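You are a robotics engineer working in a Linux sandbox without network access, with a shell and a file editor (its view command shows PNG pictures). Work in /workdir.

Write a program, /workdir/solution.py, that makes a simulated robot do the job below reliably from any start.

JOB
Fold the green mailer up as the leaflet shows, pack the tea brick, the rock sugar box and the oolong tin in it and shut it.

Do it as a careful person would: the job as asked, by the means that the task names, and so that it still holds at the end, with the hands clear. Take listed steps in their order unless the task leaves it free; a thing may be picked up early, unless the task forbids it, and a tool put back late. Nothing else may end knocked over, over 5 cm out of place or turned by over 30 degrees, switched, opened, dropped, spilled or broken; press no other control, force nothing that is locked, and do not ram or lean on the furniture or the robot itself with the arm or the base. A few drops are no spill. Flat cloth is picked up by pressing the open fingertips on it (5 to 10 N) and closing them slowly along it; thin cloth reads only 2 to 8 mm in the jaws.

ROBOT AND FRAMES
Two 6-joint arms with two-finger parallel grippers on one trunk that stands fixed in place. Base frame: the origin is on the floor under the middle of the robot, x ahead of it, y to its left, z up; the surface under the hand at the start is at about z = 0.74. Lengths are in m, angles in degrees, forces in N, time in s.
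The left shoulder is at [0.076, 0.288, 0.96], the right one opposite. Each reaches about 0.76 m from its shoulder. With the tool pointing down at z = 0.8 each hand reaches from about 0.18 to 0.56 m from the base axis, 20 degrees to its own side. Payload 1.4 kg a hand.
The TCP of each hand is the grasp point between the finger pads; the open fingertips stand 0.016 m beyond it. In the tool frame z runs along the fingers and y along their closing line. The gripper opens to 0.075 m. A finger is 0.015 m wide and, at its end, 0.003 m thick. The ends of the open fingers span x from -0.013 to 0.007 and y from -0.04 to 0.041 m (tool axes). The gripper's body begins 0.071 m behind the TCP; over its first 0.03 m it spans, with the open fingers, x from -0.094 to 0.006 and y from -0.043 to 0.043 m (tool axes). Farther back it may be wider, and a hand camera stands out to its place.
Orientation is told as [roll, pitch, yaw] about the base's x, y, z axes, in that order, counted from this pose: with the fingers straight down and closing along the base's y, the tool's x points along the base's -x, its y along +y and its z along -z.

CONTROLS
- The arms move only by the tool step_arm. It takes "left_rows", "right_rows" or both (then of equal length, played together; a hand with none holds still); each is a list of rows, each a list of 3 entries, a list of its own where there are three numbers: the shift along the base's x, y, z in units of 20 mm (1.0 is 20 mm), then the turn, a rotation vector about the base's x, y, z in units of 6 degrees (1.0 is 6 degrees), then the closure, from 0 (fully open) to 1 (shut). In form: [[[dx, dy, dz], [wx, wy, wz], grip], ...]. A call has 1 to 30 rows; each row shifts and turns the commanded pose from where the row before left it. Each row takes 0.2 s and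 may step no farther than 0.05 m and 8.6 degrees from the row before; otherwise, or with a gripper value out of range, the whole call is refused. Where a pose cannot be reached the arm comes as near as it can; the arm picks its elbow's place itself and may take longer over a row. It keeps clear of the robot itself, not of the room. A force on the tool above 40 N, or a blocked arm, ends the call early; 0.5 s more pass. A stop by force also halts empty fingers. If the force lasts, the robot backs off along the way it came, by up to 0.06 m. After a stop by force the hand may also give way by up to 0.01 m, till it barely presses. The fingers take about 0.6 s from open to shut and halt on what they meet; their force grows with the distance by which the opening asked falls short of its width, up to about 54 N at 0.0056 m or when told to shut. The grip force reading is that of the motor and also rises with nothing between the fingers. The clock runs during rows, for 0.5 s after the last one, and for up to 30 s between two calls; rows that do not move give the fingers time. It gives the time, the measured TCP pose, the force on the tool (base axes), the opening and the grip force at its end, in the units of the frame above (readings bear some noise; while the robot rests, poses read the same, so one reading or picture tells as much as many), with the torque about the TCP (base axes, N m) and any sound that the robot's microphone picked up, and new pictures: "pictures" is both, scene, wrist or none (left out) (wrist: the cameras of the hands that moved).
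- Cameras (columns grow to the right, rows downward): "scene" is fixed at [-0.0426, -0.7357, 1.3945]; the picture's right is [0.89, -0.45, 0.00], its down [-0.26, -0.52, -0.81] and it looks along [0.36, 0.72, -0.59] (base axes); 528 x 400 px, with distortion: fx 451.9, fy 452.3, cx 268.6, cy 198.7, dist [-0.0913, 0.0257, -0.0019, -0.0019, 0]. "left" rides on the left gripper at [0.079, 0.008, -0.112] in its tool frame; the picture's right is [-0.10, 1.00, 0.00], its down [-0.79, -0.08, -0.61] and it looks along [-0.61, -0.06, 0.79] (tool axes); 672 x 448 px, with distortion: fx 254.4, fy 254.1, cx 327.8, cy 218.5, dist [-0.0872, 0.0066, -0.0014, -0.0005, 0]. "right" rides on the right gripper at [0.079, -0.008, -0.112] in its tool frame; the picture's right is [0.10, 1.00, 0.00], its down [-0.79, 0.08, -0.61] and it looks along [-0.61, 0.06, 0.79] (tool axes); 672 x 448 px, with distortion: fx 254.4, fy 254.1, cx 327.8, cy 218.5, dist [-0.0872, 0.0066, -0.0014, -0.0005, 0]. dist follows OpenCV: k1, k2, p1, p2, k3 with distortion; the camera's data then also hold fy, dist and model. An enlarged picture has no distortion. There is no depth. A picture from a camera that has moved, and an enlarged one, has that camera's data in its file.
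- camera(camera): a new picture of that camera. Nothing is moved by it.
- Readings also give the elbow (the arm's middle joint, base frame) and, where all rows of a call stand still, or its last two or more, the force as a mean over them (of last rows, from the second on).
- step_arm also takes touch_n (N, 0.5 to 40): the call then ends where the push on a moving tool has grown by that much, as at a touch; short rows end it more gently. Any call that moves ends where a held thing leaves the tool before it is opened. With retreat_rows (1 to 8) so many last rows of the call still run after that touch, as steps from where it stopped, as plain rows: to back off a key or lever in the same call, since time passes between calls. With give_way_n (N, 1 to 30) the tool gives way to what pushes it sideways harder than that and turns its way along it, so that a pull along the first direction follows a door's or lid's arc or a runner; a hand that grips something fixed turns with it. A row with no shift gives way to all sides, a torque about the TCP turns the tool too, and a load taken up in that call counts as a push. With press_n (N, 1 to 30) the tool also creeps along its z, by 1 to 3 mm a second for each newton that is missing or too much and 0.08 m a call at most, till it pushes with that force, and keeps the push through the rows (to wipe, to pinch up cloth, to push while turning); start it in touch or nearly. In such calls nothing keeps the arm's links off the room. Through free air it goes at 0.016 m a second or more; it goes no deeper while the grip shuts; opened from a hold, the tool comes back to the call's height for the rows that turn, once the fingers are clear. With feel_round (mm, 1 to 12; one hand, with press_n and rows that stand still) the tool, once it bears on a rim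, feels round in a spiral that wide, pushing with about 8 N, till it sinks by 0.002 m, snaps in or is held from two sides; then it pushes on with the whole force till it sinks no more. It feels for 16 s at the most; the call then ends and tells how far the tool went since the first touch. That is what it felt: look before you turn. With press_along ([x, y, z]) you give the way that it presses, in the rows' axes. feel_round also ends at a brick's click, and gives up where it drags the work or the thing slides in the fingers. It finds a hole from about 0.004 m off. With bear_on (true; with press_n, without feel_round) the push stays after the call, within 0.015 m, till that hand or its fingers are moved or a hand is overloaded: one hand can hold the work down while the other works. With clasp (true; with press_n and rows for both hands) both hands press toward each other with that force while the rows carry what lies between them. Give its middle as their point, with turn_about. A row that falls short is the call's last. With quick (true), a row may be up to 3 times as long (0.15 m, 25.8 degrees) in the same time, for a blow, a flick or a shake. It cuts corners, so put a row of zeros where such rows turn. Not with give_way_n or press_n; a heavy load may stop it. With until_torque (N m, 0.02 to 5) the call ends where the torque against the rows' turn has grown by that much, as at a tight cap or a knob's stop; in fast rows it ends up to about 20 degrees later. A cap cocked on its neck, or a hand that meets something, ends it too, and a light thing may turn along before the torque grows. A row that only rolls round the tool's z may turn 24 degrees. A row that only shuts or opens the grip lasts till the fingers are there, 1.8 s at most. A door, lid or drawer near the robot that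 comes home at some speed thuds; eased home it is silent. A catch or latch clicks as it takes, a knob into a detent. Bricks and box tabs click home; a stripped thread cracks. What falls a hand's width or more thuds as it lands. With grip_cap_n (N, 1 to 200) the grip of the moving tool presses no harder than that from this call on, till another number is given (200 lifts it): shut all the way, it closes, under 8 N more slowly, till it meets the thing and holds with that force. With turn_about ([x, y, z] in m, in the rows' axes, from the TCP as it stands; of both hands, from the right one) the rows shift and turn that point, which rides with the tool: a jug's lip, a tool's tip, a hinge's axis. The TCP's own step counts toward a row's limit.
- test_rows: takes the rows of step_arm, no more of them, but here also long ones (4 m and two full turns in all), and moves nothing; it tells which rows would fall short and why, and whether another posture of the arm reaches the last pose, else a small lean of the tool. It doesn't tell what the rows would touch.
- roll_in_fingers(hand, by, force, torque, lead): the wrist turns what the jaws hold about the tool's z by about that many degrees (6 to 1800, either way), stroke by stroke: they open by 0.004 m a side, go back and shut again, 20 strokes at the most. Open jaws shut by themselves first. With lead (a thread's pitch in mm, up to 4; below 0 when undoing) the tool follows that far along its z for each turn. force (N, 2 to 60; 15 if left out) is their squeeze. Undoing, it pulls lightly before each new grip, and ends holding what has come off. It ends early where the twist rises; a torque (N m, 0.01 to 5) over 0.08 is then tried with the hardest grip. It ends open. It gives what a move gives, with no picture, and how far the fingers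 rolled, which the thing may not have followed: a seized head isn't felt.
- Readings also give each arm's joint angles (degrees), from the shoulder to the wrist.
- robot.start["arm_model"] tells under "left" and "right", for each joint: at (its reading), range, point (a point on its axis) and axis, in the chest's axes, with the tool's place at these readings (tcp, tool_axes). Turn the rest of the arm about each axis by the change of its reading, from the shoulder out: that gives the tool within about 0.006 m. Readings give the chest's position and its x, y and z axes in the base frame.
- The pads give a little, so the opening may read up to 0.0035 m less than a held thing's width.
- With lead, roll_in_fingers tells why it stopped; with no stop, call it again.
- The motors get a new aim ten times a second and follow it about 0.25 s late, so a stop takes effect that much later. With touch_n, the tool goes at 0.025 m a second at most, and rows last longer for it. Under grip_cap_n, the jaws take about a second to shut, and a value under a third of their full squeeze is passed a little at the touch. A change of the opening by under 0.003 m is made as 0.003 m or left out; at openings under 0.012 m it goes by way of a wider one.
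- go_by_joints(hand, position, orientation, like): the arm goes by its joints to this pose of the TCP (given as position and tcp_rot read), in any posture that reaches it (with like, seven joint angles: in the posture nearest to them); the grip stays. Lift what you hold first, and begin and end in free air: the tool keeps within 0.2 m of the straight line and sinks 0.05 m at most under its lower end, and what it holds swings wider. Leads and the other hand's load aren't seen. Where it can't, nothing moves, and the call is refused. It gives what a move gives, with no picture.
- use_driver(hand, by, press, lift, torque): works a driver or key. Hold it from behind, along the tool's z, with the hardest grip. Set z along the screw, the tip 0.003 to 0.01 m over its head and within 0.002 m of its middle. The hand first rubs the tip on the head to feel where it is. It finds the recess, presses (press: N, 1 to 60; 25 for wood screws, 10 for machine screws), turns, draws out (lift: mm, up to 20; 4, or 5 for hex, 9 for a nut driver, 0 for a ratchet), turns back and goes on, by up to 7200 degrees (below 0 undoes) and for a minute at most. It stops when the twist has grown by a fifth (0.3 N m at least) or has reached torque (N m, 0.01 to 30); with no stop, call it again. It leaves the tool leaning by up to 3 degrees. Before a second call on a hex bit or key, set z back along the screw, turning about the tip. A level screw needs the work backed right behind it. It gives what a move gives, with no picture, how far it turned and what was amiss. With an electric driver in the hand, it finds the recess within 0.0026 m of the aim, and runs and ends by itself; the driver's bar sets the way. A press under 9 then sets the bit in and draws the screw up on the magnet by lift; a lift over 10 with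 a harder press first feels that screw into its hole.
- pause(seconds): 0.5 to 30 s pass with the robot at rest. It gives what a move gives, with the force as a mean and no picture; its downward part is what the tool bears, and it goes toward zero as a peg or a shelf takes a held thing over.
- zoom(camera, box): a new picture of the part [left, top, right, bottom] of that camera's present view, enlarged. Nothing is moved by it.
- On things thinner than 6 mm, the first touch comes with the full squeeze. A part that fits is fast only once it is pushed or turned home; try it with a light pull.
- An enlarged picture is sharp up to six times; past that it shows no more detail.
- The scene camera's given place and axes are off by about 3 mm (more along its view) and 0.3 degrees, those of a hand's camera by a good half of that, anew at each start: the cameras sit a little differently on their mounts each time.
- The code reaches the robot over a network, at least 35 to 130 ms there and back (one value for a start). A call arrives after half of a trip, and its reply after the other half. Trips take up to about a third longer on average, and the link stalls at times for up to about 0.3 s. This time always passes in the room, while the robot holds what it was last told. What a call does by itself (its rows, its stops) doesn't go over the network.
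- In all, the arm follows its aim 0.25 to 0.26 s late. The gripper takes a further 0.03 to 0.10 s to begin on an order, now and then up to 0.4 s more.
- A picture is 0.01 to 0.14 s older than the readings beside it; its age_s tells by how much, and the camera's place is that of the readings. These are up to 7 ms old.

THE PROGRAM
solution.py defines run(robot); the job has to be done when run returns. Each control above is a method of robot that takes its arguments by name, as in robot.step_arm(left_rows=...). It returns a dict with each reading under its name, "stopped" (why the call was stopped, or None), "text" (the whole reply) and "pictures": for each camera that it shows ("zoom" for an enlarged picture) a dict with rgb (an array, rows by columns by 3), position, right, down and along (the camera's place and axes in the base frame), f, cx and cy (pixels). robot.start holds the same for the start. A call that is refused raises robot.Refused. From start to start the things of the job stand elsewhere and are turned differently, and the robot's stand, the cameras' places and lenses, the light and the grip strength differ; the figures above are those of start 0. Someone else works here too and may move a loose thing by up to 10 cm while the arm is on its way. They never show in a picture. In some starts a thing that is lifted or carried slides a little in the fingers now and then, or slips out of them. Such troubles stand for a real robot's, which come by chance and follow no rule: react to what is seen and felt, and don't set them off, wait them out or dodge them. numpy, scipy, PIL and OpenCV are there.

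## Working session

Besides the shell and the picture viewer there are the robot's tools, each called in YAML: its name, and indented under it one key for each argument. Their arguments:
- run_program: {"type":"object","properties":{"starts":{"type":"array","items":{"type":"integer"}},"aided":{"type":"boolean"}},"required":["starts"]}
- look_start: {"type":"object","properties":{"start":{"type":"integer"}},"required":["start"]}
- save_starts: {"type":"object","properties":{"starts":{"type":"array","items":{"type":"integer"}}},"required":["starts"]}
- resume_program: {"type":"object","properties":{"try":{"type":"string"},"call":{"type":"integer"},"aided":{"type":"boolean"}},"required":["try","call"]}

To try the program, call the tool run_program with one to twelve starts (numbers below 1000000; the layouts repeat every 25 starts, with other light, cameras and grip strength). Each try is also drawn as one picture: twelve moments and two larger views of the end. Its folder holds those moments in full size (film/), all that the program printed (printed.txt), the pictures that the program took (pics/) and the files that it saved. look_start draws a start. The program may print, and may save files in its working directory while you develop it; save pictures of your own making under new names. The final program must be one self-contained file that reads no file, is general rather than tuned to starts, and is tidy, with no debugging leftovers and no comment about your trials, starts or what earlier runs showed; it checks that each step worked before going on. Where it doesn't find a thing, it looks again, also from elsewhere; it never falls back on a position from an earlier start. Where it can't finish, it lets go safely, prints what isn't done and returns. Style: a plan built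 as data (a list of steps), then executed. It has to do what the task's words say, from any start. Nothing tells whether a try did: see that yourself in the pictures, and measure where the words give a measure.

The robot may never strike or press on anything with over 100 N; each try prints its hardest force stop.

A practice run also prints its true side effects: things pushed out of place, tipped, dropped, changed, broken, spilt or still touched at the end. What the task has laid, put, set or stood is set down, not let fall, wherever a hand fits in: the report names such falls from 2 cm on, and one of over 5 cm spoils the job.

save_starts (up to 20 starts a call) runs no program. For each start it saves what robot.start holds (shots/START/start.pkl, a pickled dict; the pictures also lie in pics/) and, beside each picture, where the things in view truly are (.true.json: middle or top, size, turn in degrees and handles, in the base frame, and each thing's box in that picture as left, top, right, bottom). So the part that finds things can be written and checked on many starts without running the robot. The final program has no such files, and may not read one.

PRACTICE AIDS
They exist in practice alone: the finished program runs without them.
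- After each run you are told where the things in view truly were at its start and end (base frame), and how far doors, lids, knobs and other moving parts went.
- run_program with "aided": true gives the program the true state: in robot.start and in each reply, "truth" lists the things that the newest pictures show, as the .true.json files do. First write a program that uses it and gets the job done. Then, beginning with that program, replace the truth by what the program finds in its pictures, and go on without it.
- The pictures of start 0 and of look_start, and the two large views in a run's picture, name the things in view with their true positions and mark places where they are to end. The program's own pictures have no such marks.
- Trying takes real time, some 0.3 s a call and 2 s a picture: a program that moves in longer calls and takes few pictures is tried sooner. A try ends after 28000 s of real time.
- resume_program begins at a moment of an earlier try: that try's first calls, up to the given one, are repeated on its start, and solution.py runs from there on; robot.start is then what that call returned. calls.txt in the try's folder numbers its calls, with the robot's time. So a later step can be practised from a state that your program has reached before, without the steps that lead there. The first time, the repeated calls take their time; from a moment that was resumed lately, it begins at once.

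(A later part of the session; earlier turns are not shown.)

View /workdir/view/a.png

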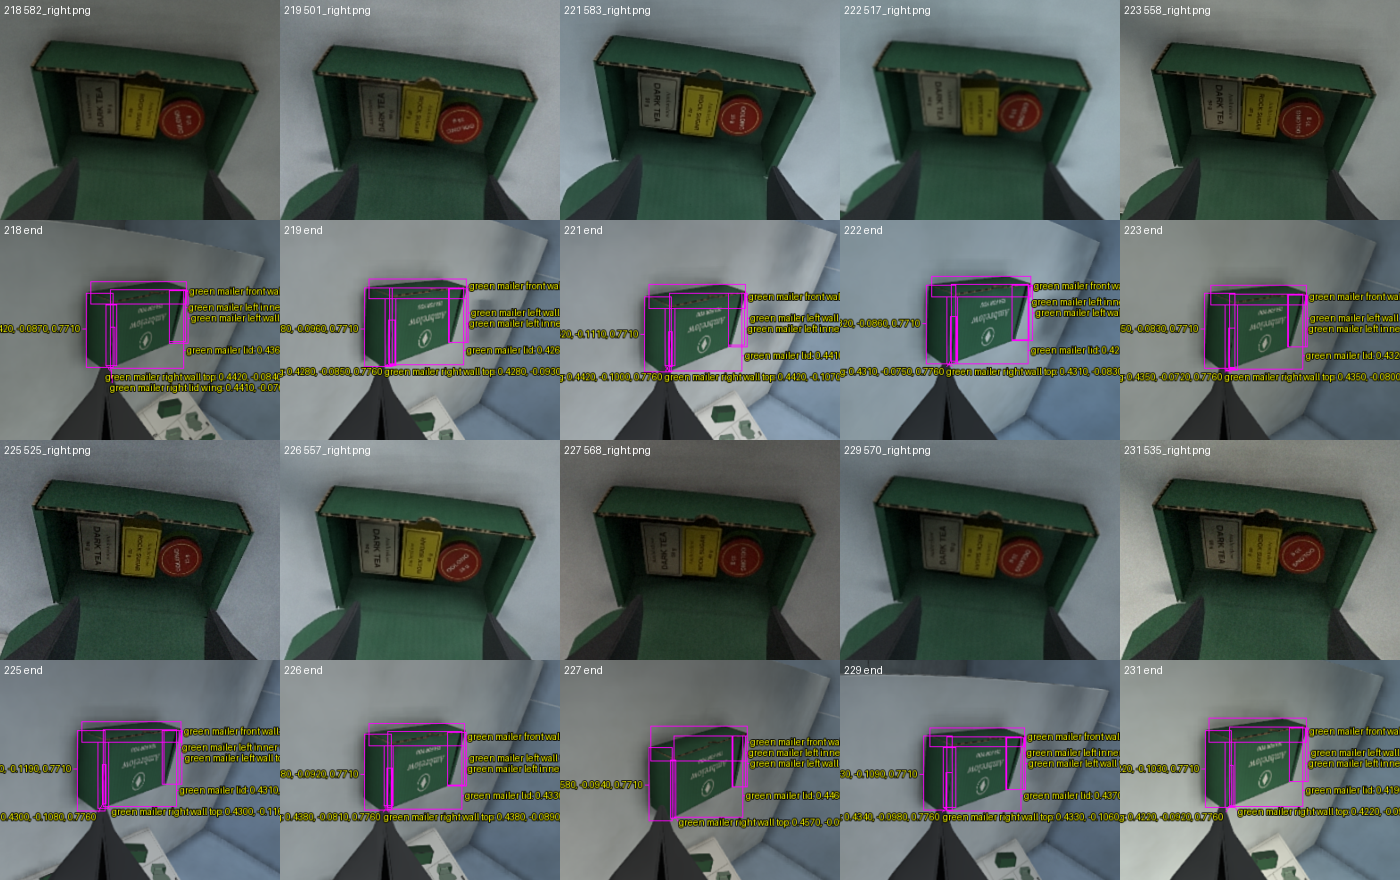

